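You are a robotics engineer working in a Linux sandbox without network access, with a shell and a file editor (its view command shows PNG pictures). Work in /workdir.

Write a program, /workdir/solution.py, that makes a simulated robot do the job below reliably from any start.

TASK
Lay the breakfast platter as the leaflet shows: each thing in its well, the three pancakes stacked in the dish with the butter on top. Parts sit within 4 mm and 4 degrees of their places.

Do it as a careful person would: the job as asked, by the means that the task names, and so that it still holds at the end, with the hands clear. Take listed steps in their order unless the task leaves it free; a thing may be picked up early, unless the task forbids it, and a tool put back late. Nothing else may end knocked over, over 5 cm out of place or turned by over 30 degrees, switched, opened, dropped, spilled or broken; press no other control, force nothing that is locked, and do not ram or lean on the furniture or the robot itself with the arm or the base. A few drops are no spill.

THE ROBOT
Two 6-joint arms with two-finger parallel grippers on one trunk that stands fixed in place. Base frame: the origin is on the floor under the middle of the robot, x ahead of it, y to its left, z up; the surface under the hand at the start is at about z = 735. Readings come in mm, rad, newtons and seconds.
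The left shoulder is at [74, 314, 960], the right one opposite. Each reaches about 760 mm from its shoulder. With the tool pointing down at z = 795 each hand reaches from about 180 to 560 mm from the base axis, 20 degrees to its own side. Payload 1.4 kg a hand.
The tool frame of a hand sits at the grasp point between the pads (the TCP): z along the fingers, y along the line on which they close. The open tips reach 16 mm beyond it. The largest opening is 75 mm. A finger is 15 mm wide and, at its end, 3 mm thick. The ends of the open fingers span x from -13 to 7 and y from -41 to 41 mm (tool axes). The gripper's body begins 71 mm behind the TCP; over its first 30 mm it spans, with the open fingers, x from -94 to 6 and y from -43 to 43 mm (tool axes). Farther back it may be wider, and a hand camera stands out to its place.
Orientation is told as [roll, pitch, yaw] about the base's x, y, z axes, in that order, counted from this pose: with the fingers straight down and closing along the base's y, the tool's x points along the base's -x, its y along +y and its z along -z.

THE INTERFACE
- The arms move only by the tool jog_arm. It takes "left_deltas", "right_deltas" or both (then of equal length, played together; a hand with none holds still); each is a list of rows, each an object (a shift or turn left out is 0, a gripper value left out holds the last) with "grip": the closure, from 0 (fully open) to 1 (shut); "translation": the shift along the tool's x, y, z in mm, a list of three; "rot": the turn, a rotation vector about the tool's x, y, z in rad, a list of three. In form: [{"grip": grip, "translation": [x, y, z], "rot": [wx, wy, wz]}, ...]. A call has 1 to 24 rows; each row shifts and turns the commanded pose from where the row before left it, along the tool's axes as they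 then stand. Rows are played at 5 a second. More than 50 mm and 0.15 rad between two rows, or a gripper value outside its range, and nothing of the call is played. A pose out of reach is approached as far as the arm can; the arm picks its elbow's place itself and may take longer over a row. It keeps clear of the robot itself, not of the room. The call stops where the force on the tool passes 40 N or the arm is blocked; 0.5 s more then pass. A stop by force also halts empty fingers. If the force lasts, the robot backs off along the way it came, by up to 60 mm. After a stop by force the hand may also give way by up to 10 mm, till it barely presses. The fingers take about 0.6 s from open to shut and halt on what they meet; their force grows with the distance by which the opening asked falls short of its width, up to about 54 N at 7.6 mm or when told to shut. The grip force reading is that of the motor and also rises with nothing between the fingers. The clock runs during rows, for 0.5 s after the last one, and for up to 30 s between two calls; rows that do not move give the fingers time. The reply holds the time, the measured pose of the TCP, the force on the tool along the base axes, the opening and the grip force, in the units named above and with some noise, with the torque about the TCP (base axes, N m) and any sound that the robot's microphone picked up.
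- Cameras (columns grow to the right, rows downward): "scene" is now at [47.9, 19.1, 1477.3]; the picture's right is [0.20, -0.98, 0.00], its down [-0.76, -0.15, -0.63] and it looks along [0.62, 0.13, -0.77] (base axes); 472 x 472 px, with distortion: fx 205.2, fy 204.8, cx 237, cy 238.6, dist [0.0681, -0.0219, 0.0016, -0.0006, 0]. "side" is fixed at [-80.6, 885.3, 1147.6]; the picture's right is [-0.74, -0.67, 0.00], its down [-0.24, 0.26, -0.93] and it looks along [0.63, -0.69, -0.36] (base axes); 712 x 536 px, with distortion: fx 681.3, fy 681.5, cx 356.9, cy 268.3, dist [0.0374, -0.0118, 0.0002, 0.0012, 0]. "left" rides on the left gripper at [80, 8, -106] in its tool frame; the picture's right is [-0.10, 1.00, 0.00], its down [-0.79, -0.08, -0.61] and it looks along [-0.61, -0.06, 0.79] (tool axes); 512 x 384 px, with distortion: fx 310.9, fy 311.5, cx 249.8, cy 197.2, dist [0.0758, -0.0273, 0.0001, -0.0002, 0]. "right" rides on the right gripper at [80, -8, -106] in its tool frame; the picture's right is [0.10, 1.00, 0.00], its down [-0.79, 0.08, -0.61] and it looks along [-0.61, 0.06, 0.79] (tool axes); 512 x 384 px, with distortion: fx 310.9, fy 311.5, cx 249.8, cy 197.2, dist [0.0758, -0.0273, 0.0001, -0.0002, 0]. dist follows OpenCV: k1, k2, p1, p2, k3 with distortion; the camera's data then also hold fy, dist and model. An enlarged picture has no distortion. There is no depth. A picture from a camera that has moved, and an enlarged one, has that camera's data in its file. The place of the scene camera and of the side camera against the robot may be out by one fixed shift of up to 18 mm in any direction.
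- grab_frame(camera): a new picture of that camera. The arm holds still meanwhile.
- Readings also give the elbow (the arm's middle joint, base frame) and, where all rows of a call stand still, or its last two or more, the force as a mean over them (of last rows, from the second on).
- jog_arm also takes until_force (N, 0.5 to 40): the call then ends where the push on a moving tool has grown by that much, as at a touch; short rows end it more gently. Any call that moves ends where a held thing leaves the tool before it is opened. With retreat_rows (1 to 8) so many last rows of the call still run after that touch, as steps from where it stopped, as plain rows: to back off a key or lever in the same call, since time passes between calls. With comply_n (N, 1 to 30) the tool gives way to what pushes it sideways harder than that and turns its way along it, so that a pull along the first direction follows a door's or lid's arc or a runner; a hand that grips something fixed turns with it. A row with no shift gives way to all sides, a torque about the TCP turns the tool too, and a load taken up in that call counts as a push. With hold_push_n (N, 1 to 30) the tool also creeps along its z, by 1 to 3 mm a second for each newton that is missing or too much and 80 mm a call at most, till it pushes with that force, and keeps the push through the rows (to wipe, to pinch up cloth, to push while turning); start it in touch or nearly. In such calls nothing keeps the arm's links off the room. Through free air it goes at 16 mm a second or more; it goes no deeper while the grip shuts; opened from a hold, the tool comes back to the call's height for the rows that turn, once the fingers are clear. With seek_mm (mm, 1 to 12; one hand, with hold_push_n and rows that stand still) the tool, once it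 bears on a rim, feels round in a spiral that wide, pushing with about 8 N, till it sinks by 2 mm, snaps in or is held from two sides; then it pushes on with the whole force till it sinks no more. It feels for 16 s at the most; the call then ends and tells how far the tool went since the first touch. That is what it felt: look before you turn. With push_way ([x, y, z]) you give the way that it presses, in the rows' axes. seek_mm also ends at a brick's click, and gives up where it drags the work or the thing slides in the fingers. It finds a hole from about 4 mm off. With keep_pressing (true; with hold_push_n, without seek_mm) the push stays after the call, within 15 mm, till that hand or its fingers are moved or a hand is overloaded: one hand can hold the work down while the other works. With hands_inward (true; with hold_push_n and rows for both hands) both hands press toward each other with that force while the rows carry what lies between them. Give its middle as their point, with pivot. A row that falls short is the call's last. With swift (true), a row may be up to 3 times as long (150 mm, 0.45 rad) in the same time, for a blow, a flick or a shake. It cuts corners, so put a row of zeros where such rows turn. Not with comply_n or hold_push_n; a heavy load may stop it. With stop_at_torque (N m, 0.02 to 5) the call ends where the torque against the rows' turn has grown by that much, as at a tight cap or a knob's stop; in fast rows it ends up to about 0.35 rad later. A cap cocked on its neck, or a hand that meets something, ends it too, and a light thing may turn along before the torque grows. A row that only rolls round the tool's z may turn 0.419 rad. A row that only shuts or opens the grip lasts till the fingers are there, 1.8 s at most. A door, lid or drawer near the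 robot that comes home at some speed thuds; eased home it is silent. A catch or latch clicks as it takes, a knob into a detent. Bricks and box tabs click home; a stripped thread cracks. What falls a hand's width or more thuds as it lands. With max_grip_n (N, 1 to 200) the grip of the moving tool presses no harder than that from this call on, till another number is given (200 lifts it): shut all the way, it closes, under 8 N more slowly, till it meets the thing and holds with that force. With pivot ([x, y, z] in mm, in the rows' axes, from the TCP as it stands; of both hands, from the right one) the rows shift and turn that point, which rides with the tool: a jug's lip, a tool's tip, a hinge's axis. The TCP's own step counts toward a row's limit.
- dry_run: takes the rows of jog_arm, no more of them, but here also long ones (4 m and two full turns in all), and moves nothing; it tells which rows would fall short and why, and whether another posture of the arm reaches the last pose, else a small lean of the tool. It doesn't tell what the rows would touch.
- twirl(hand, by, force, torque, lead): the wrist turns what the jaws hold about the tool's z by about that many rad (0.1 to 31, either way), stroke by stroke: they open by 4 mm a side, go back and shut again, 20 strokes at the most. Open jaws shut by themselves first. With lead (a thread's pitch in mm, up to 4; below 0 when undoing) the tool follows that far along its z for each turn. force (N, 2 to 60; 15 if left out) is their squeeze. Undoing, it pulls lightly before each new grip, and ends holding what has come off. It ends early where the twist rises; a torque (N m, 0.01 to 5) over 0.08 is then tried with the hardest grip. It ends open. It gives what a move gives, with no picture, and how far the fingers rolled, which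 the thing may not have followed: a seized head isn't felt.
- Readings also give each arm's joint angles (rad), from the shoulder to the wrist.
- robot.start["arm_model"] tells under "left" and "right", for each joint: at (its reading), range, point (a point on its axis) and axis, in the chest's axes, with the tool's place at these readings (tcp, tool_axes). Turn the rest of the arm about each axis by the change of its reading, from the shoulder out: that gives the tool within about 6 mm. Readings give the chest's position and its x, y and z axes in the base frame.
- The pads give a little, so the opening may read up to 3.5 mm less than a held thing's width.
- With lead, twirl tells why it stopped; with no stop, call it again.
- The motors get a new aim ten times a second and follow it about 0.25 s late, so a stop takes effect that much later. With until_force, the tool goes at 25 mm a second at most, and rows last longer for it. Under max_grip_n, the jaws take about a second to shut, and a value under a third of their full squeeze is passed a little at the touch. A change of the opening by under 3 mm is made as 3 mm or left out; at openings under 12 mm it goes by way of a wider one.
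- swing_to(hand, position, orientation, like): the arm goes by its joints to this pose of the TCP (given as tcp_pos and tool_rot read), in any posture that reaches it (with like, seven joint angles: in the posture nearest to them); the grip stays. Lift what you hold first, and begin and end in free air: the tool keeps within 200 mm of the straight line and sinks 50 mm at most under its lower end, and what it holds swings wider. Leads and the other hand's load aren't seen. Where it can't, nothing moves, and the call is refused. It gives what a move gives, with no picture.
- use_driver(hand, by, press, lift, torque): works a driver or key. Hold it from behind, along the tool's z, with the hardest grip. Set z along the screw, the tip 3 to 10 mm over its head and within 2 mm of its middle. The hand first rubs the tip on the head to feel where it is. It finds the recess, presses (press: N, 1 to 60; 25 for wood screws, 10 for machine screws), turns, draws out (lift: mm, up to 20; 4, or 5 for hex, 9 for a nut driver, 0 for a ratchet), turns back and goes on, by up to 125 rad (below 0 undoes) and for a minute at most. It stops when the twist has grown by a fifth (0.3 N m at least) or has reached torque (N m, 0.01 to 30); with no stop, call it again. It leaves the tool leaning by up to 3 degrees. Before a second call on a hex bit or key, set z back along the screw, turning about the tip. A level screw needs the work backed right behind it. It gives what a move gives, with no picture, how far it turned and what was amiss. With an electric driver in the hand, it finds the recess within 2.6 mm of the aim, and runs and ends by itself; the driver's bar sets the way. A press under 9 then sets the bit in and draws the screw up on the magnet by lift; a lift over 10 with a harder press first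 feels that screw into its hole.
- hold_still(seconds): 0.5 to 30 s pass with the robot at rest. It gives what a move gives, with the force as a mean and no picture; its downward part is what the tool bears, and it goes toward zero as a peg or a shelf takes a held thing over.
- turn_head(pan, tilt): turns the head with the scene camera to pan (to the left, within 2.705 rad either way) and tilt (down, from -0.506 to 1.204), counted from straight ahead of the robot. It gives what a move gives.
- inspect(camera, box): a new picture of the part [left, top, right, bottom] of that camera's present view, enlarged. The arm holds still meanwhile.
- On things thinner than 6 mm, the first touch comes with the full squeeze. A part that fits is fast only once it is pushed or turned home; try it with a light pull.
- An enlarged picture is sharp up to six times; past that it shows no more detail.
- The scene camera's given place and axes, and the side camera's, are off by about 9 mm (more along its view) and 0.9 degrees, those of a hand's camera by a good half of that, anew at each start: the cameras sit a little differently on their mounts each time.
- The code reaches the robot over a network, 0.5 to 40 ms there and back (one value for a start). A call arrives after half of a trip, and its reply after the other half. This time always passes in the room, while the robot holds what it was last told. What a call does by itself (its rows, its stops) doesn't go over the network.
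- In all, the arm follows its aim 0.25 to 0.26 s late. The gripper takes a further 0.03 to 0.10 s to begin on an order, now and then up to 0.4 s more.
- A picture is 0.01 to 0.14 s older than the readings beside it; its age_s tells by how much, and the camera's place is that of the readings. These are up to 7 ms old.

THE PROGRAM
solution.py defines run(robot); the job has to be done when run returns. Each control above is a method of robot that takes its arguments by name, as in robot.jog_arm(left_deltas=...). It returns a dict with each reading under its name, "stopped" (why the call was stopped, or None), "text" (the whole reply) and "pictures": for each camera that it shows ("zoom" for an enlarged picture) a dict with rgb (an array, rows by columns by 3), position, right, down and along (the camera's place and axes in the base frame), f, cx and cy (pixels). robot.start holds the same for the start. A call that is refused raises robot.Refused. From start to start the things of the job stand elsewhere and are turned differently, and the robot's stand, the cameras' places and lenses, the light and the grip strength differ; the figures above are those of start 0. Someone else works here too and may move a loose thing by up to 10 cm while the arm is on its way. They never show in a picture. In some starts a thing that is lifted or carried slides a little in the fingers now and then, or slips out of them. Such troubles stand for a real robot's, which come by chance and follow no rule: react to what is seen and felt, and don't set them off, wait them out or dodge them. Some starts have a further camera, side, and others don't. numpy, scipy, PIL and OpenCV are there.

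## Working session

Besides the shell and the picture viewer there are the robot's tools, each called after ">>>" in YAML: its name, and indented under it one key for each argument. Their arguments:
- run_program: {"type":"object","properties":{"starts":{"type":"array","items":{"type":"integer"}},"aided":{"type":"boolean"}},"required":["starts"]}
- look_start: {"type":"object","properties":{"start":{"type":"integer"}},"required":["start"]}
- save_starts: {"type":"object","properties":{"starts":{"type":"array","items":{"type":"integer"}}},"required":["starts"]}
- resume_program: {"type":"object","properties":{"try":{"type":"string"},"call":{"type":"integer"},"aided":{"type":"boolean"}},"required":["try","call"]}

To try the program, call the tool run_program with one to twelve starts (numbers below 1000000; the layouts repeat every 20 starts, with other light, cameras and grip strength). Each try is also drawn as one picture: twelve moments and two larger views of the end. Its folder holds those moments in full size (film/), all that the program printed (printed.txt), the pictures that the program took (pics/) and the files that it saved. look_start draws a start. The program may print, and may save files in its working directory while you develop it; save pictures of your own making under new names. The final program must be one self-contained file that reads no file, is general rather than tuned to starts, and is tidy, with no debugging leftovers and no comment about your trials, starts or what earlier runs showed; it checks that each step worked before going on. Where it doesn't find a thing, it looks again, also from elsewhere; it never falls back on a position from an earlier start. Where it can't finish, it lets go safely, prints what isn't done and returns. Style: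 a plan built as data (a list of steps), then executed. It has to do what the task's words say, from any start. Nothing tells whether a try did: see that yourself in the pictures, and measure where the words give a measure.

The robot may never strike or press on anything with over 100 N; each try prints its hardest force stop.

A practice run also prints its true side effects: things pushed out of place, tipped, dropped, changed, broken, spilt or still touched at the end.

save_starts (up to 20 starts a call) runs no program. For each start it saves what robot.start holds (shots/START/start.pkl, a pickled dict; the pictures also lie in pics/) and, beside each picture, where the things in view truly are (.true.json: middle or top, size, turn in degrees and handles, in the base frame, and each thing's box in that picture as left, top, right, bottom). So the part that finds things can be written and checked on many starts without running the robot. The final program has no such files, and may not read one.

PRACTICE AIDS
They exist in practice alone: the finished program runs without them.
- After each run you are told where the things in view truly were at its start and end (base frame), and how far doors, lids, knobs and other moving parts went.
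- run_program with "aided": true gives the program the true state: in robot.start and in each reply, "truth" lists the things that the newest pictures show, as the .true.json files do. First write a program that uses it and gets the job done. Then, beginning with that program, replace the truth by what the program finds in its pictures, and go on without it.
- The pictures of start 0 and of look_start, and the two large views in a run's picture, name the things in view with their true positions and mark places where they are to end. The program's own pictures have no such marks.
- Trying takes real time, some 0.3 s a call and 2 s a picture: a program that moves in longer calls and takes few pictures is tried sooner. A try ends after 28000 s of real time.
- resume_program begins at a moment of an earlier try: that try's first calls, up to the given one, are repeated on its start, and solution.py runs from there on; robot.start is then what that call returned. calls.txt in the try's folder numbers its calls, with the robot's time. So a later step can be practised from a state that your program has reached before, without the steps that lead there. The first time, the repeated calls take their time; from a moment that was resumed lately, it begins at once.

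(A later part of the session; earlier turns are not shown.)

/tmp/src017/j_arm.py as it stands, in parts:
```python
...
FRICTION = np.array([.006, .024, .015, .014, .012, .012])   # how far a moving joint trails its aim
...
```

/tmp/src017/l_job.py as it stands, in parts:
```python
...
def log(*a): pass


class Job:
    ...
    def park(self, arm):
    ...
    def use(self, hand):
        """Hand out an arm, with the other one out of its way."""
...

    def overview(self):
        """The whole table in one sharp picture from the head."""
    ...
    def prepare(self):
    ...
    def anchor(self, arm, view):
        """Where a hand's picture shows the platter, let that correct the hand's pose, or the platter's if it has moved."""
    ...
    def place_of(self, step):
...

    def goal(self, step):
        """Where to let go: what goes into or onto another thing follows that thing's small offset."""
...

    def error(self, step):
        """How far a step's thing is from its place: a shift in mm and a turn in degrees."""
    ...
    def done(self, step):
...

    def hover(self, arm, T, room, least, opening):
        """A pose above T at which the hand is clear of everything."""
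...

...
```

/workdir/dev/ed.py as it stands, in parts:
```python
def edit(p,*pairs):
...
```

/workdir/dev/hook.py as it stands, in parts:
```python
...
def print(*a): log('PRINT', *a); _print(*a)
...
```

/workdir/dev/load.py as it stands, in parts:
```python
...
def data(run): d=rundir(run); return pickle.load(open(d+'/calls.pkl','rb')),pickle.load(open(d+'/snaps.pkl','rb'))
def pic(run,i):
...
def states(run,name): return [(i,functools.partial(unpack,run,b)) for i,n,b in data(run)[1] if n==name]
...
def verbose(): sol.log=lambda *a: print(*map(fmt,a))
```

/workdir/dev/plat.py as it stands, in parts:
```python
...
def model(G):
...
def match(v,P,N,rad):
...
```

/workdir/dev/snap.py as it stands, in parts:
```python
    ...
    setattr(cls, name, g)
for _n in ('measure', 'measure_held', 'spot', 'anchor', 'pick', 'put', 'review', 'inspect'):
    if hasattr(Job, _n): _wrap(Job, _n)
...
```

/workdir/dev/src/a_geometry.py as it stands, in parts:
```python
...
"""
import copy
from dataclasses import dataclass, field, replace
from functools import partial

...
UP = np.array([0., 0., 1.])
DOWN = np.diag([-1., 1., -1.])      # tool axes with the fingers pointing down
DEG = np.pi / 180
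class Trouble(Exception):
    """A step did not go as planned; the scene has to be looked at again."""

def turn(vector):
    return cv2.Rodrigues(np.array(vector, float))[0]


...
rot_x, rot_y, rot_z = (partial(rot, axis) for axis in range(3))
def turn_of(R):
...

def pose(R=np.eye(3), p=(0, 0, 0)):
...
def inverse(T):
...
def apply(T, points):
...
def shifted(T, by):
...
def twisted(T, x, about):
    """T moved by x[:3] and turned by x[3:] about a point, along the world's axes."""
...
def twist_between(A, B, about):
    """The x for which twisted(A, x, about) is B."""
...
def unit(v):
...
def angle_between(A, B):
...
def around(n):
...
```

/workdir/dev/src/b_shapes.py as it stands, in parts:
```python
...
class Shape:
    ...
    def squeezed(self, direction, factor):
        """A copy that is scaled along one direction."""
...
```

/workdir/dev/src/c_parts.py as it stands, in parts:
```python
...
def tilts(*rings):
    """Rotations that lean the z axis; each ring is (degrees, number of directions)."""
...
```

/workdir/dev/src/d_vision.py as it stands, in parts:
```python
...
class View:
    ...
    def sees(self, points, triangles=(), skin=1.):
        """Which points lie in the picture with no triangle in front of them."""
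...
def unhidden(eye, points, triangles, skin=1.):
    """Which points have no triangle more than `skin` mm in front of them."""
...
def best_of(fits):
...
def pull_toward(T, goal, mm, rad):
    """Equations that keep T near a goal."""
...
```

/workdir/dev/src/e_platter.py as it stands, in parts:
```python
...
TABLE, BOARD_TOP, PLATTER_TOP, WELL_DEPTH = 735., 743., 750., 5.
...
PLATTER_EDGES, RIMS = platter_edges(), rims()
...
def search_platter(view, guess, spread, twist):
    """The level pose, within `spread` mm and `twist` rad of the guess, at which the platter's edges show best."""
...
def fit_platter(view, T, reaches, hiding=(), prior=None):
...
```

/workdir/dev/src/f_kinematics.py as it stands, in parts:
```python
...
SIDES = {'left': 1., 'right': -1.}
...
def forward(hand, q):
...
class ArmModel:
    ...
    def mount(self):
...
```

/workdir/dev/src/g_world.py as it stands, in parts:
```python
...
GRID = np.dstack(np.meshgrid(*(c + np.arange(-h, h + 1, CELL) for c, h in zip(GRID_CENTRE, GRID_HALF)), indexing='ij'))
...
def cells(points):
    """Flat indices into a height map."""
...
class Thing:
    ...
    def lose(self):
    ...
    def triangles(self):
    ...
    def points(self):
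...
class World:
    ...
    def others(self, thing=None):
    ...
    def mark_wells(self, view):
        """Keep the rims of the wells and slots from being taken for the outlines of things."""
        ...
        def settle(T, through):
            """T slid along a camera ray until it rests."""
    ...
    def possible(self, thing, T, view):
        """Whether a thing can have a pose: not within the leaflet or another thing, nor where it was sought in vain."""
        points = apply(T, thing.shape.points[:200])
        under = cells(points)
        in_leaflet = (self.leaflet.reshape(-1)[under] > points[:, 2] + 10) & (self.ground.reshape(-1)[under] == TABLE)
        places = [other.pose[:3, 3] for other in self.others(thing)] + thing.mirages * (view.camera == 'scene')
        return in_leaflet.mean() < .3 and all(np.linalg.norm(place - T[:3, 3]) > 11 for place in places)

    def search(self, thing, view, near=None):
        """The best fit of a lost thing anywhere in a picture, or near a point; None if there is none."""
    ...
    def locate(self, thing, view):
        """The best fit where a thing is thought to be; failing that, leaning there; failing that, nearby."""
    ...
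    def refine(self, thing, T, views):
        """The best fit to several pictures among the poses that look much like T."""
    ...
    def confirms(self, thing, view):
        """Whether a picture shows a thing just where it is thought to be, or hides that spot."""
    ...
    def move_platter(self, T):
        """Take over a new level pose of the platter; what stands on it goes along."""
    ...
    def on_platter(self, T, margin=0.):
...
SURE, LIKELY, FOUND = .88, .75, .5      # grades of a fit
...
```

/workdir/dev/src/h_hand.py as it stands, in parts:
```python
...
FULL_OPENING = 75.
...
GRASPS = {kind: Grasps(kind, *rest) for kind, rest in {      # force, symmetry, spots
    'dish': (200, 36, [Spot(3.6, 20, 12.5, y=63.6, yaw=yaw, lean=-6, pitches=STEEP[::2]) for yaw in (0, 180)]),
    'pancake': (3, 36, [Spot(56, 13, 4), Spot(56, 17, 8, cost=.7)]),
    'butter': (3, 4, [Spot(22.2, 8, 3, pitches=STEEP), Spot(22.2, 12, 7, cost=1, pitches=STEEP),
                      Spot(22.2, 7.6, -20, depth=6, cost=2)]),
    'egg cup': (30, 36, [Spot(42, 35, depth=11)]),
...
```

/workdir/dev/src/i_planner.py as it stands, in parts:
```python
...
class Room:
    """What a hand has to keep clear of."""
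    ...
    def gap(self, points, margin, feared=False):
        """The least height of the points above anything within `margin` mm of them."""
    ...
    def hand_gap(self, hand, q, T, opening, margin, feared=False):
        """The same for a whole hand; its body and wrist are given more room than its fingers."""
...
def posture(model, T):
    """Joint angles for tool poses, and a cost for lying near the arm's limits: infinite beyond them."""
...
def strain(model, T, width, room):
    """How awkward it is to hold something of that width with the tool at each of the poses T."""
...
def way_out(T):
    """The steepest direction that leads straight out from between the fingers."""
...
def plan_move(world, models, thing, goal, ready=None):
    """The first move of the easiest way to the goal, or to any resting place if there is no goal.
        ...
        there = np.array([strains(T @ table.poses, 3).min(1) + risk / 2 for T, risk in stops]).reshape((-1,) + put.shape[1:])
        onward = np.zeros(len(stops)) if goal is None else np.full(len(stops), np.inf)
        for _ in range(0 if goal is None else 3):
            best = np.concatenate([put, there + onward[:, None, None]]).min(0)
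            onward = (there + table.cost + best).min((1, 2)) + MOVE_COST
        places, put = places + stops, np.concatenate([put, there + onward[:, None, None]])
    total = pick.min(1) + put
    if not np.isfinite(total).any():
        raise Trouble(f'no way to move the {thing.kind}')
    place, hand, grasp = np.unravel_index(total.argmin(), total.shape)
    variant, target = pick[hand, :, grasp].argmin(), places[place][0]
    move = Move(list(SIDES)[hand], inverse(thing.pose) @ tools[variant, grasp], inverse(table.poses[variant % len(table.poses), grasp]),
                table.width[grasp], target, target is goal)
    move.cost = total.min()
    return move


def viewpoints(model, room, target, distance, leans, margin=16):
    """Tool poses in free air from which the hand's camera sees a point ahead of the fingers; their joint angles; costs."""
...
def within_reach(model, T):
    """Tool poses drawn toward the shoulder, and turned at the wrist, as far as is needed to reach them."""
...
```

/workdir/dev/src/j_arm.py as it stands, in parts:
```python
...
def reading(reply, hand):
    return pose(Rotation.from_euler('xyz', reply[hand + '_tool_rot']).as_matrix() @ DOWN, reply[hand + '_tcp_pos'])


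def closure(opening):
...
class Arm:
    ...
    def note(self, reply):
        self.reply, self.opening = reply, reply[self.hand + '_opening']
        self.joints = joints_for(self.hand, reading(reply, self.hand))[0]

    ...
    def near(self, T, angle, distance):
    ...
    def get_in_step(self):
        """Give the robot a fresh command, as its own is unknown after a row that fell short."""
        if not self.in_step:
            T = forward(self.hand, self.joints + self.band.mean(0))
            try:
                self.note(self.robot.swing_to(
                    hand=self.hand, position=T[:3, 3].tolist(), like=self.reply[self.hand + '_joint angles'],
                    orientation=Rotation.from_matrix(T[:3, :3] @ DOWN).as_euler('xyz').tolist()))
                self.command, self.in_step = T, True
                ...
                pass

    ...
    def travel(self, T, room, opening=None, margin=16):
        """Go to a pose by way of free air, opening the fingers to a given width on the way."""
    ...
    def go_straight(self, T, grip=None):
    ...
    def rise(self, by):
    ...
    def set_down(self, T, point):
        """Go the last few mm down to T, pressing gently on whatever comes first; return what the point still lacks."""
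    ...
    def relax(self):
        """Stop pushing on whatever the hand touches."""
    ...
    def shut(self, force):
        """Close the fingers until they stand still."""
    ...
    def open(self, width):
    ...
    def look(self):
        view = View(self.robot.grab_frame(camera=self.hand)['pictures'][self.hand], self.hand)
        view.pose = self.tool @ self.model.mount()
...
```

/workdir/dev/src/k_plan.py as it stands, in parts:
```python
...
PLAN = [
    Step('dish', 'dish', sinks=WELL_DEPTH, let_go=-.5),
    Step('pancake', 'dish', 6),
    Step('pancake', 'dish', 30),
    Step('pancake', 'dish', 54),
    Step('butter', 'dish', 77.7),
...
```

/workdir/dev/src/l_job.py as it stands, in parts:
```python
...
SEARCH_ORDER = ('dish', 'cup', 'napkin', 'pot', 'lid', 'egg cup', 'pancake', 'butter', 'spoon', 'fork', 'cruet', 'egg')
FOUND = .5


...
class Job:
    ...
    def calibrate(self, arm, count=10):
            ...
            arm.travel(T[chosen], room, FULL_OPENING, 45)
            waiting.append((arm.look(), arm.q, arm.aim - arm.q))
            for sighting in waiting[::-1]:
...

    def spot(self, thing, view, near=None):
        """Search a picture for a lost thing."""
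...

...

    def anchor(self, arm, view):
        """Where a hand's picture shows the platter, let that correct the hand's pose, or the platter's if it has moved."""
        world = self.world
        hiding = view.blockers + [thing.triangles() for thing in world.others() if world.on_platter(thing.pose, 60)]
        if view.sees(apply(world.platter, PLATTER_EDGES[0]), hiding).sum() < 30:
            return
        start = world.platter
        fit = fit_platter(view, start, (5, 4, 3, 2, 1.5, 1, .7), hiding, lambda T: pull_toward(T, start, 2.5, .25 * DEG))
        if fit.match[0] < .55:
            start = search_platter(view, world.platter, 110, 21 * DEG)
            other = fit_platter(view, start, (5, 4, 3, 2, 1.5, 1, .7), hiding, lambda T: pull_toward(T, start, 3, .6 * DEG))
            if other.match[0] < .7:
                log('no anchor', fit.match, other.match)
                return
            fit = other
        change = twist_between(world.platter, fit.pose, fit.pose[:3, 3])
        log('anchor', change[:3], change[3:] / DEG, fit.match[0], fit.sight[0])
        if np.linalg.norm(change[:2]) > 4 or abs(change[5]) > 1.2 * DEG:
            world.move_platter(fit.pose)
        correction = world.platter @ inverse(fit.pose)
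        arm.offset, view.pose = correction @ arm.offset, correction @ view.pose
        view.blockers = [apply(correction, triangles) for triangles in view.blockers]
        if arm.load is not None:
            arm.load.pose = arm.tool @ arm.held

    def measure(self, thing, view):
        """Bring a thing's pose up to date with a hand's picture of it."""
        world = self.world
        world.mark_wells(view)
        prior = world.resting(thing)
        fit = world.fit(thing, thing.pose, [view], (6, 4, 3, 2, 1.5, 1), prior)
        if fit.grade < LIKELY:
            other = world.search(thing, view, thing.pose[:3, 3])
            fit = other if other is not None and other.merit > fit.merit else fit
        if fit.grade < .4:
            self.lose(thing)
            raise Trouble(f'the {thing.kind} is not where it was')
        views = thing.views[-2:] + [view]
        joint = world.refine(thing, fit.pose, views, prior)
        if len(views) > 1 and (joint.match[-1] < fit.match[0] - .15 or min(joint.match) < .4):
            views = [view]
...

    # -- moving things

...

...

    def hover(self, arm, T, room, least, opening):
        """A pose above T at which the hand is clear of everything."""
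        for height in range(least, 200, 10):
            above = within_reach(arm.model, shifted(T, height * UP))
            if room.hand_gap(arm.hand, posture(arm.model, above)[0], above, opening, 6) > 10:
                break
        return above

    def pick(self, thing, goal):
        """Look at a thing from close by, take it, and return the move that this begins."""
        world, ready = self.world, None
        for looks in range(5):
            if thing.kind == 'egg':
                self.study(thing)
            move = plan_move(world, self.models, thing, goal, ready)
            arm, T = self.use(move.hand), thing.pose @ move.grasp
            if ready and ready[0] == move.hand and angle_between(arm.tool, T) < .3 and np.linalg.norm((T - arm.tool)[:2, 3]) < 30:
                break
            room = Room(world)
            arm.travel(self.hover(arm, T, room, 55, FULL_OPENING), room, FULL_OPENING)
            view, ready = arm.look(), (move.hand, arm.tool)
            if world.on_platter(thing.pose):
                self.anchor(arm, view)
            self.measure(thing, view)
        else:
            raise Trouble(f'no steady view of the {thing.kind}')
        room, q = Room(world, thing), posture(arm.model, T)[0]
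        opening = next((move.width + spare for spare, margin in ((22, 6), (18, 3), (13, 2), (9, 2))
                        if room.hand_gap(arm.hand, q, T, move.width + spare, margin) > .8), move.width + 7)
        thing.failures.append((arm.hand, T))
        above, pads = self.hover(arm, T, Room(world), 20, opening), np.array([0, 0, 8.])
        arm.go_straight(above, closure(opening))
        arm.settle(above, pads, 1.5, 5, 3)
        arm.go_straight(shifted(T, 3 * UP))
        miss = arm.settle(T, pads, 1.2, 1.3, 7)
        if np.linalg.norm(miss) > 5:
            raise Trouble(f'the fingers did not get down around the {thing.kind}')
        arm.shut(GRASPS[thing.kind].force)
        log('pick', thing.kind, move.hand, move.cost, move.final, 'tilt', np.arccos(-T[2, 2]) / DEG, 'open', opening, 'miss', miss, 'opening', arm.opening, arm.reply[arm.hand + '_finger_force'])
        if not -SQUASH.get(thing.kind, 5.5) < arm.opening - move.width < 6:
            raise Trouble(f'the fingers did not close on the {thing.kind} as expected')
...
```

```bash
cd /workdir/dev && python - <<'E'
from ed import edit
edit('g_world.py',
('''not within the leaflet or another thing, nor where''','''not within the leaflet, nor where'''),
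('''        places = [other.pose[:3, 3] for other in self.others(thing)] + thing.mirages * (view.camera == 'scene')
        return in_leaflet.mean() < .3 and all(np.linalg.norm(place - T[:3, 3]) > 11 for place in places)''',
'''        mirage = view.camera == 'scene' and any(np.linalg.norm(place - T[:3, 3]) < 11 for place in thing.mirages)
        return in_leaflet.mean() < .3 and not mirage'''))
edit('l_job.py',
("FOUND = .5\n",'''ROUNDS, TRIES = 3, 7
# Where to try for a close fit, in mm along and across the fingers' pads; the first and the last are dead on.
PECKS = np.array([(0, 0), (1.7, 0), (-1.7, 0), (.8, 1.5), (-.8, -1.5), (-.8, 1.5), (.8, -1.5), (0, 0)])
PADS = np.array([0, 0, 8.])
'''),
("waiting.append((arm.look(), arm.q, arm.aim - arm.q))","waiting.append((arm.look(), arm.joints, arm.aim - arm.joints))"),
(("    def spot(self, thing","    def anchor("),'''    def spot(self, thing, view):
        """Search a picture for a lost thing."""
        world = self.world
        world.mark_wells(view)
        fit = world.search(thing, view)
        if fit is not None and fit.grade > .3:
            fit = world.refine(thing, fit.pose, [view])
        log('spot', thing.kind, fit)
        if fit is not None and fit.grade > FOUND:
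            view.slack = 2.
            thing.pose, thing.views = fit.pose, [view]
        return thing.pose is not None

    def survey(self):
        """See from the head whether all is where it is thought to be; look closer at what is not, and search for what is lost."""
        world, view = self.world, self.overview()
        fit = self.platter_in(view)
        if fit is not None:
            self.follow_platter(fit.pose)
            view.pose = world.platter @ inverse(fit.pose) @ view.pose
        world.mark_wells(view)
        for thing in sorted(world.others(), key=lambda thing: -thing.pose[2, 3]):
            if not world.confirms(thing, view):
                with suppress(Trouble):
                    self.measure(thing, self.look_at(thing.pose[:3, 3], 210, thing))
        for thing in world.things:
            if thing.pose is None:
                self.spot(thing, view)

    def find(self, thing):
        """Look for a lost thing from the head, then with the hands' cameras, nearest to where it last was first."""
        self.survey()
        x, y = self.world.platter[:2, 3]
        spots = [np.array([max(x + dx, 200), y + dy, BOARD_TOP]) for dx in (-170, 10, 170) for dy in range(-450, 451, 180)]
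        origin = np.array([0, y + 400 * (1 if thing.kind in LEFT_KINDS else -1), 0]) if thing.last_seen is None else thing.last_seen
        for spot in sorted(spots + [origin] * (thing.last_seen is not None), key=lambda spot: np.linalg.norm((spot - origin)[:2])):
            if thing.pose is None:
                with suppress(Trouble):
                    self.spot(thing, self.look_at(np.r_[spot[:2], BOARD_TOP], 300))
        if thing.pose is None:
            thing.mirages = []
            raise Hopeless(f'the {thing.kind} is nowhere to be seen')

    def look_at(self, point, distance, thing=None, unlike=()):
        """A hand's picture of a point or a thing: from above, or from a direction unlike those of some earlier pictures."""
        world, room, best = self.world, Room(self.world), (np.inf,)
        leans = np.array(tilts((0, 1), (15, 6), (30, 10), (45, 12), (58, 14)))
        ways = leans[:, :, 2]
        costs = 3 * (np.max([(ways @ unit(view.pose[:3, 3] - point)) ** 2 for view in unlike], 0) if unlike else 1 - ways[:, 2])
        if thing is not None:
            surface = apply(thing.pose, thing.shape.points[:60])
            costs += [-6 * unhidden(eye, surface, world.hiding(eye, point, thing.shape.radius, thing)).mean() for eye in point + distance * ways]
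        for hand, arm in self.arms.items():
            T, _, cost = viewpoints(arm.model, room, point, distance, leans)
            cost += .6 * arm.parked + costs[(((T @ arm.model.mount())[:, :3, 3] - point) @ ways.T).argmax(1)]
            if len(cost) and cost.min() < best[0]:
                best = (cost.min(), hand, T[cost.argmin()])
        if not np.isfinite(best[0]):
            raise Trouble('no camera can get there')
        arm = self.use(best[1])
        arm.travel(best[2], room, FULL_OPENING)
        view = arm.look()
        self.anchor(arm, view)
        return view

    def platter_in(self, view):
        """The fit of the platter in a picture; None if too little of it shows."""
        world, reaches = self.world, (5, 4, 3, 2, 1.5, 1, .7)
        hiding = view.blockers + [thing.triangles() for thing in world.others() if world.on_platter(thing.pose, 60)]
        if view.sees(apply(world.platter, PLATTER_EDGES[0]), hiding).sum() < 30:
            return None
        fit = fit_platter(view, world.platter, reaches, hiding, lambda T: pull_toward(T, world.platter, 2.5, .25 * DEG))
        if fit.match[0] > .55:
            return fit
        start = search_platter(view, world.platter, 110, 21 * DEG)
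        other = fit_platter(view, start, reaches, view.blockers, lambda T: pull_toward(T, start, 3, .6 * DEG))
        log('platter?', fit.match, other.match, (other.pose - world.platter)[:3, 3])
        return other if other.match[0] > .7 else None

    def follow_platter(self, T):
        change = twist_between(self.world.platter, T, T[:3, 3])
        log('anchor', change[:3], change[3:] / DEG)
        if np.linalg.norm(change[:2]) > 5 or abs(change[5]) > 1.2 * DEG:
            self.world.move_platter(T)

'''),
(("    def anchor(","    # -- moving things"),'''    def anchor(self, arm, view):
        """Where a hand's picture shows the platter, let that correct the hand's pose, or the platter's if it has moved."""
        fit = self.platter_in(view)
        if fit is not None:
            self.follow_platter(fit.pose)
            correction = self.world.platter @ inverse(fit.pose)
            arm.offset, view.pose = correction @ arm.offset, correction @ view.pose
            view.blockers = [apply(correction, triangles) for triangles in view.blockers]
            if arm.load is not None:
                arm.load.pose = arm.tool @ arm.held

    def measure(self, thing, view):
        """Bring a thing's pose up to date with a hand's picture of it."""
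        world = self.world
        world.mark_wells(view)
        fit = world.locate(thing, view)
        if fit.grade < .4:
            log('missing', thing, fit)
            if [earlier.camera for earlier in thing.views] == ['scene']:
                thing.mirages.append(thing.pose[:3, 3])
            thing.lose()
            raise Trouble(f'the {thing.kind} is not where it was')
        views = thing.views[-2:] + [view]
        joint = world.refine(thing, fit.pose, views)
        if len(views) > 1 and (joint.match[-1] < fit.match[0] - .15 or min(joint.match) < .4):
            views = [view]
            joint = world.refine(thing, fit.pose, views)
        log('measure', thing, joint)
        view.slack = 1.5
        thing.pose, thing.views = joint.pose, views

    def study(self, egg):
        """One picture does not tell which way an egg points: take more, from other sides."""
        for _ in range(3):
            if sum(view.camera != 'scene' for view in egg.views) < 3:
                self.measure(egg, self.look_at(egg.pose[:3, 3], 190, egg, egg.views))

    def measure_held(self, arm, view):
        """Measure how the load sits in the fingers."""
        world, thing, tool, expected = self.world, arm.load, arm.tool, arm.load.pose
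        pads, axes = apply(tool, PADS), tool[:3, :3]
        shape = thing.shape.squeezed(arm.held[1, :3], min((arm.opening + 1) / 56, 1)) if thing.kind in SQUASH else thing.shape
        world.mark_wells(view)

        def fit_from(start, give=1.):
            def prior(T):
                leeway = np.array([1.5 * give, .8, .8 * give, DEG, 2.5 * DEG * give, DEG])
                weights, lever = np.kron(np.eye(2), axes.T) / leeway[:, None], np.eye(6)
                lever[:3, 3:] = np.cross(np.eye(3), T[:3, 3] - pads)
                return weights @ lever, weights @ twist_between(T, start, pads)
            return world.fit(thing, start, [view], (4, 3, 2, 1.5, 1, 1), prior, shape, fussy=.15)
        fit = fit_from(expected)
        if fit.grade < LIKELY:
            slips = [np.r_[axes @ (x, 0, 0) - z * UP, axes[:, 1] * a * DEG] for x in (-5, 0, 5) for z in (0, 6) for a in (-24, -12, 0, 12, 24)]
            other = best_of(fit_from(twisted(expected, slip, pads), 2.) for slip in slips)
            fit = other if other.merit > fit.merit + .15 and other.grade > .6 else fit
        change = twist_between(expected, fit.pose, pads)
        log('held', thing, fit, change[:3] @ axes, change[3:] @ axes / DEG)
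        if fit.grade > .3:
            thing.pose, arm.held = fit.pose, inverse(tool) @ fit.pose

'''),
(("    def hover(",None),'''    def hover(self, arm, T, room, least, opening):
        """A pose above T at which the hand is clear of everything."""
        for height in range(least, 200, 10):
            above = within_reach(arm.model, shifted(T, height * way_out(T)))
            if room.hand_gap(arm.hand, posture(arm.model, above)[0], above, opening, 6) > 10:
                break
        return above

    def approach(self, thing, step):
        """Plan a move, and look at its thing from over the grasp until the plan stands; None if no move is needed after all."""
        world, ready = self.world, None
        for _ in range(5):
            if thing.kind == 'egg':
                self.study(thing)
            if thing is step.thing and self.done(step):
                return None
            move = plan_move(world, self.models, thing, self.goal(step) if thing is step.thing else None, ready)
            arm, T = self.use(move.hand), thing.pose @ move.grasp
            if ready and ready[0] == move.hand and arm.near(T, .3, 30):
                return move
            room = Room(world)
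            arm.travel(self.hover(arm, T, room, 55, FULL_OPENING), room, FULL_OPENING)
            view, ready = arm.look(), (move.hand, arm.tool)
            if world.on_platter(thing.pose):
                self.anchor(arm, view)
            self.measure(thing, view)
        raise Trouble(f'no steady view of the {thing.kind}')

    def pick(self, thing, move):
        """Close the fingers on a thing and lift it; return the tool's pose at the grasp."""
        world, arm, T = self.world, self.arms[move.hand], thing.pose @ move.grasp
        room, q = Room(world, thing), posture(arm.model, T)[0]
        choices = [(min(move.width + spare, FULL_OPENING), margin) for spare, margin in ((22, 6), (18, 3), (13, 2), (9, 2))]
        opening = next((width for width, margin in choices if room.hand_gap(arm.hand, q, T, width, margin) > .8), move.width + 7)
        world.failures.append((arm.hand, T))
        above = self.hover(arm, T, Room(world), 20, opening)
        arm.go_straight(above, closure(opening))
        arm.settle(above, PADS, 1.5, 5, tries=3)
        arm.go_straight(shifted(T, 2 * way_out(T)))
        miss = arm.settle(T, PADS, 1.1, 1.1, 1.5 * DEG, 6)
        if np.linalg.norm(miss) > 5:
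            raise Trouble(f'the fingers did not get down around the {thing.kind}')
        arm.shut(GRASPS[thing.kind].force)
        log('pick', thing.kind, move.hand, move.cost, move.final, 'tilt', np.arccos(-T[2, 2]) / DEG, 'open', opening, 'miss', miss, 'opening', arm.opening, arm.reply[arm.hand + '_finger_force'])
        thing.views = []
        if not -SQUASH.get(thing.kind, 5.5) < arm.opening - move.width < 6:
            raise Trouble(f'the fingers did not close on the {thing.kind} as expected')
        off, T = inverse(arm.tool) @ T, arm.tool
        arm.load, arm.held = thing, pose(rot_y(turn_of(off)[1]), off[:3, 3] * (1, 0, 1)) @ move.held
        arm.rise(25)
        world.failures.pop()
        return T

    def release_pose(self, arm, target, room, steady):
        """The tool's pose that brings the load to a target, or to just above it.

        The load is turned as suits the arm best, and if `steady`, as little as may be.
        """
        T = target @ symmetries(arm.load.kind, 72) @ inverse(arm.held)
        T = np.concatenate([shifted(T, lift * UP) for lift in (0, 1.5, 3, 5)])
        cost = strain(arm.model, T, arm.opening, room) + 1.5 * (T[:, 2, 3] - T[0, 2, 3])
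        cost += steady * np.minimum(4 * angle_between(arm.tool, T), 2)
        if not np.isfinite(cost).any():
            raise Trouble(f'the {arm.load.kind} cannot be put there the way it is held')
        return T[cost.argmin()]

    def deliver(self, arm, target, step=None):
        """Carry the load to a resting place or to a step's goal, measure how it hangs over that, and set it down."""
        looks, sinks = 0, step.sinks if step else 0
        for _ in range(7):
            room = Room(self.world, arm.load)
            T = self.release_pose(arm, self.goal(step) if step else target, room, looks > 0)
            if not (looks and arm.near(T, .2, 20)):
                arm.travel(shifted(T, 32 * UP), room)
                looks = 1
            elif looks == 1 and step:
                arm.go_straight(shifted(T, (sinks + 8) * UP))
                looks = 2
            else:
                return self.lower(arm, T, sinks)
            view = arm.look()
            self.anchor(arm, view)
            self.measure_held(arm, view)
        raise Trouble(f'the {arm.load.kind} does not stay put in the fingers')

    def lower(self, arm, T, sinks):
        """Lower the load until the tool is at T; if it stays on the rim of a close fit, lift it and try beside that."""
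        load = apply(T @ arm.held, arm.load.shape.vertices)
        foot = apply(inverse(T), np.r_[(T @ arm.held)[:2, 3], load[:, 2].min()])
        across = unit(T[:3, 1] * (1, 1, 0))
        twist = DEG * (1 if arm.load.shape.radius > 60 else 1.6)
        self.world.failures.append((arm.hand, T))
        if self.lacks(arm, T, foot) < -sinks - 14:
            arm.go_straight(shifted(T, (sinks + 7) * UP))
        for x, y in PECKS:
            aim = shifted(T, x * np.cross(across, UP) + y * across)
            miss = arm.settle(shifted(aim, (sinks + 3.5) * UP), foot, .6, 1.3, twist)
            if np.linalg.norm(miss) > 6:
                raise Trouble(f'the {arm.load.kind} does not get over its place')
            log('above', miss)
            miss = arm.set_down(aim, foot)
            log('down', miss)
            if miss[2] > -3 or sinks < WELL_DEPTH:
                break
        self.world.failures.pop()
        arm.relax()

    def lacks(self, arm, T, foot):
        return arm.miss(T, foot)[2]

    def put(self, move, step, origin, grasp):
        """Set the load down as planned; failing that, back where it came from. Then let go and see where it is."""
        arm, thing = self.arms[move.hand], self.arms[move.hand].load
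        for target, goal_of in ((move.target, step if move.final else None), (origin, None)):
            try:
                self.deliver(arm, target, goal_of)
                break
            except Trouble as trouble:
                if arm.load is None:
                    raise
                print(f'{step.kind}: {trouble}')
                self.world.failures.append((arm.hand, grasp))
                arm.rise(20)
        else:
            arm.travel(shifted(grasp, 25 * UP), Room(self.world, thing))
            arm.go_straight(grasp)
        self.let_go(arm)
        view = arm.look()
        self.anchor(arm, view)
        self.measure(thing, view)
        if thing.kind == 'egg':
            self.study(thing)

    def let_go(self, arm):
        """Open the fingers as far as there is room, and take the hand up and away."""
        thing, T, width = arm.load, arm.tool, max(arm.opening, GRASPS[arm.load.kind].width.min())
        thing.pose, room = T @ arm.held, Room(self.world, thing)
        spare = next((spare for spare in (16, 12, 8) if room.hand_gap(arm.hand, arm.q, shifted(T, 3 * UP), width + spare, 3) > .8), 6)
        arm.open(width + spare)
        log('opened', spare, (arm.tool - T)[:3, 3])
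        arm.go_straight(self.hover(arm, T, Room(self.world), 70 if thing.shape.radius > 60 else 55, FULL_OPENING))
        arm.open(FULL_OPENING)

    def in_the_way(self, step):
        """The topmost thing, if any, that lies on this step's thing or on its place."""
        supports = [other.thing for other in self.steps[:self.steps.index(step)] if other.well == step.well]
        thing, found = step.thing, []
        for T, level in ((thing.pose, thing.pose[2, 3]), (self.place_of(step), 0)):
            covered = np.zeros(GRID.shape[0] * GRID.shape[1], bool)
            covered[cells(apply(T, thing.shape.points))] = True
            found += [other for other in self.world.others(thing) if other not in supports
                      and other.pose[2, 3] > level and covered[cells(other.points())].sum() > 120]
        return max(found, key=lambda other: other.pose[2, 3], default=None)

    def assign(self, step):
        """Give a step the nearest thing of its kind that no earlier step has."""
        taken, place = [other.thing for other in self.steps[:self.steps.index(step)]], self.place_of(step)
        free = [thing for thing in self.world.things if thing.kind == step.kind and thing not in taken]
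        step.thing = min(free, key=lambda thing: np.inf if thing.pose is None else np.linalg.norm((thing.pose - place)[:3, 3]))
        step.thing.seat = step.seat

    def carry_out(self, step):
        """Work on a step until its thing is measured to be in its place."""
        below = self.below(step)
        for _ in range(TRIES):
            self.assign(step)
            if self.done(step) or (below is not None and not self.done(below)):
                return
            try:
                if step.thing.pose is None:
                    self.find(step.thing)
                    continue
                thing = self.in_the_way(step) or step.thing
                move = self.approach(thing, step)
                if move is not None:
                    origin = thing.pose
                    self.put(move, step, origin, self.pick(thing, move))
                log('error', step.kind, *self.error(step))
            except Trouble as trouble:
                print(f'{step.kind}: {trouble}')
                self.recover()
                if isinstance(trouble, Hopeless):
                    return

    def recover(self):
        """Free the hands and bring them into open air; a load is first lowered onto what is under it."""
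        for arm in self.arms.values():
            if not arm.parked:
                with suppress(Trouble):
                    if arm.load is not None:
                        thing, bottom = arm.load, apply(arm.tool @ arm.held, arm.load.shape.points)
                        arm.go_straight(shifted(arm.tool, -max(Room(self.world, thing).gap(bottom, 0), 0) * UP))
                        thing.pose = arm.tool @ arm.held
                with suppress(Trouble):
                    arm.open(min(arm.opening + 14, FULL_OPENING))
                    arm.rise(60)

    def lay(self):
        """Go through the plan, and again if a look at the whole shows that something is amiss."""
        for _ in range(ROUNDS):
            for step in self.steps:
                self.carry_out(step)
            with suppress(Trouble):
                self.survey()
            if all(self.done(step) for step in self.steps):
                break

    def finish(self):
        self.recover()
        for arm in self.arms.values():
            with suppress(Trouble):
                self.park(arm)
        undone = [step.kind for step in self.steps if not self.done(step)]
        print('Not in its place: ' + ', '.join(undone) if undone else 'The platter is laid.')


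SQUASH = {'pancake': 12}      # how far soft food gives between the pads
LEFT_KINDS = ('dish', 'pancake', 'butter', 'egg cup', 'egg')


def symmetries(kind, steps):
    """Turns about a thing's own axis that make no difference to the job."""
    count = len(GRASPS[kind].poses)
    return pose(rot_z(around(steps if count > 4 else count)))


def run(robot):
    job = Job(robot)
    try:
        job.prepare()
        job.lay()
    except (Trouble, robot.Refused) as trouble:
        print(f'Giving up: {trouble}')
    job.finish()
'''))
edit('l_job.py',("self.lacks(arm, T, foot)","arm.miss(T, foot)[2]"),('''    def lacks(self, arm, T, foot):
        return arm.miss(T, foot)[2]

''',''))
edit('a_geometry.py',("import copy\n","import copy\nfrom contextlib import suppress\n"),
('''def turn(vector):''','''class Hopeless(Trouble):
    """Trying again at once would not help."""


def turn(vector):'''))
edit('i_planner.py',("raise Trouble(f'no way to move","raise Hopeless(f'no way to move"))
E
sed -i "s/'pick', 'put', 'review', 'inspect'/'pick', 'approach', 'deliver', 'survey'/" snap.py; sed -i "s/from ed import edit//" /dev/null; bash build.sh hook.py snap.py && python -c "import sol" && cat replay.py | head -40; cat p1.py | head -3; ls /tmp/W*.pkl | wc -l
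```

```text
"""python replay.py RUNDIR [ncalls]: run the present code on the logged replies"""
import sys,pickle,cv2,os,glob
sys.path.insert(0,'/workdir')
class Stop(BaseException): pass
class Fake:
    class Refused(Exception): pass
    def __init__(s,d,n=10**9):
        s.start,s.calls=pickle.load(open(glob.glob(f'/workdir/runs/{d}*')[0]+'/calls.pkl','rb')); s.i=0; s.n=min(n,len(s.calls))
    def __getattr__(s,name):
        def call(**k):
            if s.i>=s.n: raise Stop()
            n,k0,r=s.calls[s.i]
            if n!=name: print('DIVERGED at',s.i,n,name); raise Stop()
            s.i+=1
            if 'refused' in r: raise s.Refused(r['refused'])
            return dict(r,pictures={c:dict(p,rgb=cv2.imdecode(p['rgb'],1)) for c,p in r['pictures'].items()})
        return call
def replay(d,n=10**9,own=True):
    """returns (module namespace, dict of frames' locals by function name)"""
    src=open(glob.glob(f'/workdir/runs/{d}*')[0]+'/solution.py' if own else '/workdir/solution.py').read()
    import types; S=types.ModuleType('S'); sys.modules['S']=S; exec(compile(src,'S','exec'),S.__dict__); S.REPLAY=True; fr={}
    try: S.run(Fake(d,n))
    except Stop as e:
        tb=e.__traceback__
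        while tb: fr[tb.tb_frame.f_code.co_name]=tb.tb_frame.f_locals; tb=tb.tb_next
    return S,fr
if __name__=='__main__':
    S,fr=replay(sys.argv[1],int(sys.argv[2]) if len(sys.argv)>2 else 10**9,False); print('\n'.join(S.LINES))
from dset import *
import sys
REFP=pickle.load(open('refposes.pkl','rb'))
20sed: couldn't edit /dev/null: not a regular file
```

```bash
cd /workdir/dev && cat > smoke.py <<'E'
from load import *
import time,traceback
verbose()
class Fake:
    class Refused(Exception): pass
    def __init__(s,job,run): s.job=job; s.run=run; s.start=data(run)[0][0]; s.n=0; s.op={h:75. for h in SIDES}; s.pics=[]
    def reply(s):
        r={'stopped':None,'text':'','time':0}
        for h,a in s.job.arms.items():
            T=forward(h,a.aim-np.clip(a.aim-a.joints,-.01,.01)*0.9)
            r.update({h+'_tcp_pos':T[:3,3],h+'_tool_rot':Rotation.from_matrix(T[:3,:3]@DOWN).as_euler('xyz'),h+'_opening':s.op[h],h+'_finger_force':0,h+'_joint angles':[0]*7})
        return r
    def jog_arm(s,**k):
        s.n+=1
        for h in SIDES:
            for row in k.get(h+'_deltas',[]):
                if 'grip' in row: s.op[h]=s.width if row['grip']==1 else 75*(1-row['grip'])
        return s.reply()
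    def grab_frame(s,camera): return {'pictures':{camera:pic(s.run,s.pics.pop(0) if len(s.pics)>1 else s.pics[0])}}
    def inspect(s,**k):
        s.k=getattr(s,'k',-1)+1; i=[j+1 for j,c in enumerate(data(s.run)[0][1]) if c[0]=='inspect'][s.k%6]; return {'pictures':{'zoom':pic(s.run,i)}}
def patch(job,run):
    job.robot=Fake(job,run); job.world.failures=[]
    for a in job.arms.values():
        a.robot=job.robot; a.joints=a.__dict__['q']; a.band=np.array([-FRICTION,FRICTION]); a.way=np.zeros(6); a.load_width=0
    for t in job.world.things:
        t.mirages=[]
        for v in t.views: job.world.mark_wells(v)
    for s,p in zip(job.steps,PLAN):
        s.height,s.sinks,s.let_go=p.height,p.sinks,p.let_go
        if s.thing: s.thing.seat=s.seat
if __name__=='__main__':
    run='017_18'; calls=data(run)[0][1]
    i,f=states(run,'pick')[0]; job,_=f(); patch(job,run)
    t=time.time(); job.robot.pics=[j+1 for j,c in enumerate(calls) if c[0]=='grab_frame' and j>=i]; job.robot.pics=[job.robot.pics[k] for k in (0,1,1,2)]
    job.robot.width=3; sol.TRIES=1
    job.carry_out(job.steps[0]); print(time.time()-t,job.robot.n)
    job,_=f(); patch(job,run); job.robot.pics=[i+2]; job.robot.pics=[j+1 for j,c in enumerate(calls) if c[0]=='grab_frame' and j>=i][:1]; t=time.time(); job.survey(); print(time.time()-t); job.finish()
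E
python smoke.py
```

```text
measure dish p[536.2 375.4 754.5] z[-0.    0.01  1.  ] g0.75 m[0.54 1.  ] s[1.   0.89] c0.45
pick dish left 0.15 True tilt 6.48 open 25.60 miss [1.37 1.5  3.47] opening 3 0
platter? [np.float32(0.16655968)] [np.float32(0.42723387)] [-0.71  0.46  0.55]
held dish p[383.5  -6.2 787.8] z[0.04 0.   1.  ] g0.93 m[0.93] s[0.57] c0.58 [0.09 1.13 0.83] [-1.1   1.82  0.01]
platter? [np.float32(0.106884934)] [np.float32(0.26486486)] [-27.38  32.7    0.05]
held dish p[382.7  -5.5 767. ] z[ 0.   -0.01  1.  ] g0.98 m[0.98] s[0.59] c0.57 [-0.28  0.26  0.45] [ 0.03 -0.18 -0.13]
above [ 0.24 -0.28  0.12]
down [0.08 0.02 0.02]
opened 16 [-0.23 -0.01 -0.31]
platter? [np.float32(0.1255491)] [np.float32(0.194142)] [10.73 31.94 -0.36]
  free p[381.6  -4.7 765.8] z[0.13 0.01 0.99] g0.51 m[0.51] s[0.91] c0.26
  seat p[383.4  -4.5 758.5] z[-0.  0.  1.] g0.39 m[0.39] s[0.93] c0.21
measure dish p[381.6  -4.7 765.8] z[0.13 0.01 0.99] g0.51 m[0.51] s[0.91] c0.26
error dish [-2.03  2.25  7.31] 7.71
2.6955599784851074 24
anchor [ 0.01 -0.   -0.  ] [0. 0. 0.]
confirm cruet p[ 517.8 -359.3  787.9] z[-0.  0.  1.] g0.70 m[0.7] s[1.] c0.45 [-0.09  0.03 -0.02] 0.19
confirm egg p[403.9 140.2 774.4] z[0.05 0.12 0.99] g0.98 m[0.98] s[1.] c0.91 [-0.02 -0.01  0.01] 0.00
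confirm cup p[ 535.9 -273.4  772.5] z[0. 0. 1.] g0.82 m[0.82] s[1.] c0.56 [ 0.02 -0.02  0.01] 0.02
confirm egg cup p[398.8 214.9 761.9] z[0. 0. 1.] g0.87 m[0.87] s[1.] c0.52 [-0.06 -0.03 -0.02] 0.07
confirm pot p[ 493.6 -468.   761.9] z[ 0.03 -0.33  0.94] g0.87 m[0.87] s[1.] c0.56 [ 0.12 -0.18  0.03] -0.13
confirm napkin p[ 330.1 -256.4  759.2] z[ 1.    0.03 -0.01] g0.68 m[0.68] s[1.] c0.48 [-0.06  0.16 -0.03] -0.02
confirm dish p[534.9 369.4 756.9] z[-0. -0.  1.] g0.96 m[0.96] s[1.] c0.71 [-0.01 -0.    0.01] 0.03
confirm lid p[ 357.9 -437.5  756.5] z[0. 0. 1.] g0.99 m[0.99] s[0.99] c0.68 [-0.02  0.02 -0.01] -0.14
confirm pancake p[305.2 285.4 755.1] z[-0.   -0.01  1.  ] g0.94 m[0.94] s[1.] c0.50 [-0.01 -0.01 -0.  ] -0.01
confirm pancake p[399.3 396.1 755. ] z[0.   0.01 1.  ] g0.93 m[0.93] s[1.] c0.64 [-0.11 -0.12 -0.03] -0.10
confirm pancake p[292.3 451.5 753.5] z[-0.02  0.29  0.96] g0.92 m[0.92] s[1.] c0.49 [ 0.07  0.02 -0.01] 0.21
confirm butter p[249.5 215.5 751. ] z[0.02 0.02 1.  ] g1.00 m[1.] s[1.] c0.82 [ 0.  0. -0.] -0.03
confirm spoon p[ 333.5 -373.4  750.8] z[-0.  0.  1.] g0.98 m[0.98] s[1.] c0.75 [-0.04  0.03 -0.01] -0.01
confirm fork p[ 331.5 -317.4  750.8] z[0. 0. 1.] g0.98 m[0.98] s[1.] c0.75 [-0.01  0.05 -0.01] -0.02
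0.991509199142456
Not in its place: dish, pancake, pancake, pancake, butter, egg cup, cruet, pot, egg, lid, cup, napkin, spoon, fork
```

```bash
cd /workdir; ls; ls dev dev/src; wc -l dev/src/*.py solution.py; cat dev/build.sh
```

```text
dev
pics
runs
shots
solution.py
start0
dev:
aims.py
anch_017_1.pkl
anch_017_18.pkl
anch_017_2.pkl
anch_017_3.pkl
build.sh
cal.py
cal20.pkl
cam.py
clear.py
col.pkl
data.py
dset.py
ed.py
exp1.py
exp2.py
exp3.py
exp4.py
exp5.py
exp6.py
exp7.py
exp8.py
exp_body.py
f1.py
f2.py
f3.py
f4.py
f5.py
f6.py
f7.py
fitbody.py
fitbody2.py
fitplay.py
g1.py
g2.py
harness.py
hook.py
kin.py
load.py
mkanch.py
models20.pkl
p1.py
p2.py
p3.py
par.sh
plat.py
poses14.pkl
r7.sh
refposes.pkl
replay.py
resnap.py
show.py
side17.pkl
smoke.py
snap.py
sol.py
src
t1.py
t10.py
t11.py
t2.py
t3.py
t4.py
t5.py
t6.py
t7.py
t8.py
t9.py
tools_list.py
track.py
truth.py
v1.py
v2.py
v3.py
v4.py
v5.py
v6.py
v7.py
vis.py

dev/src:
a_geometry.py
b_shapes.py
c_parts.py
d_vision.py
e_platter.py
f_kinematics.py
g_world.py
h_hand.py
i_planner.py
j_arm.py
k_plan.py
l_job.py
   108 dev/src/a_geometry.py
    77 dev/src/b_shapes.py
    68 dev/src/c_parts.py
   192 dev/src/d_vision.py
    99 dev/src/e_platter.py
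   117 dev/src/f_kinematics.py
   449 dev/src/g_world.py
   113 dev/src/h_hand.py
   223 dev/src/i_planner.py
   214 dev/src/j_arm.py
    38 dev/src/k_plan.py
   521 dev/src/l_job.py
  2277 solution.py
  4496 total
#!/bin/bash
# usage: build.sh [extra.py]  -> dev/sol.py (library) and solution.py
cd /workdir/dev; cat src/*.py > sol.py; cat sol.py "$@" > ../solution.py
```

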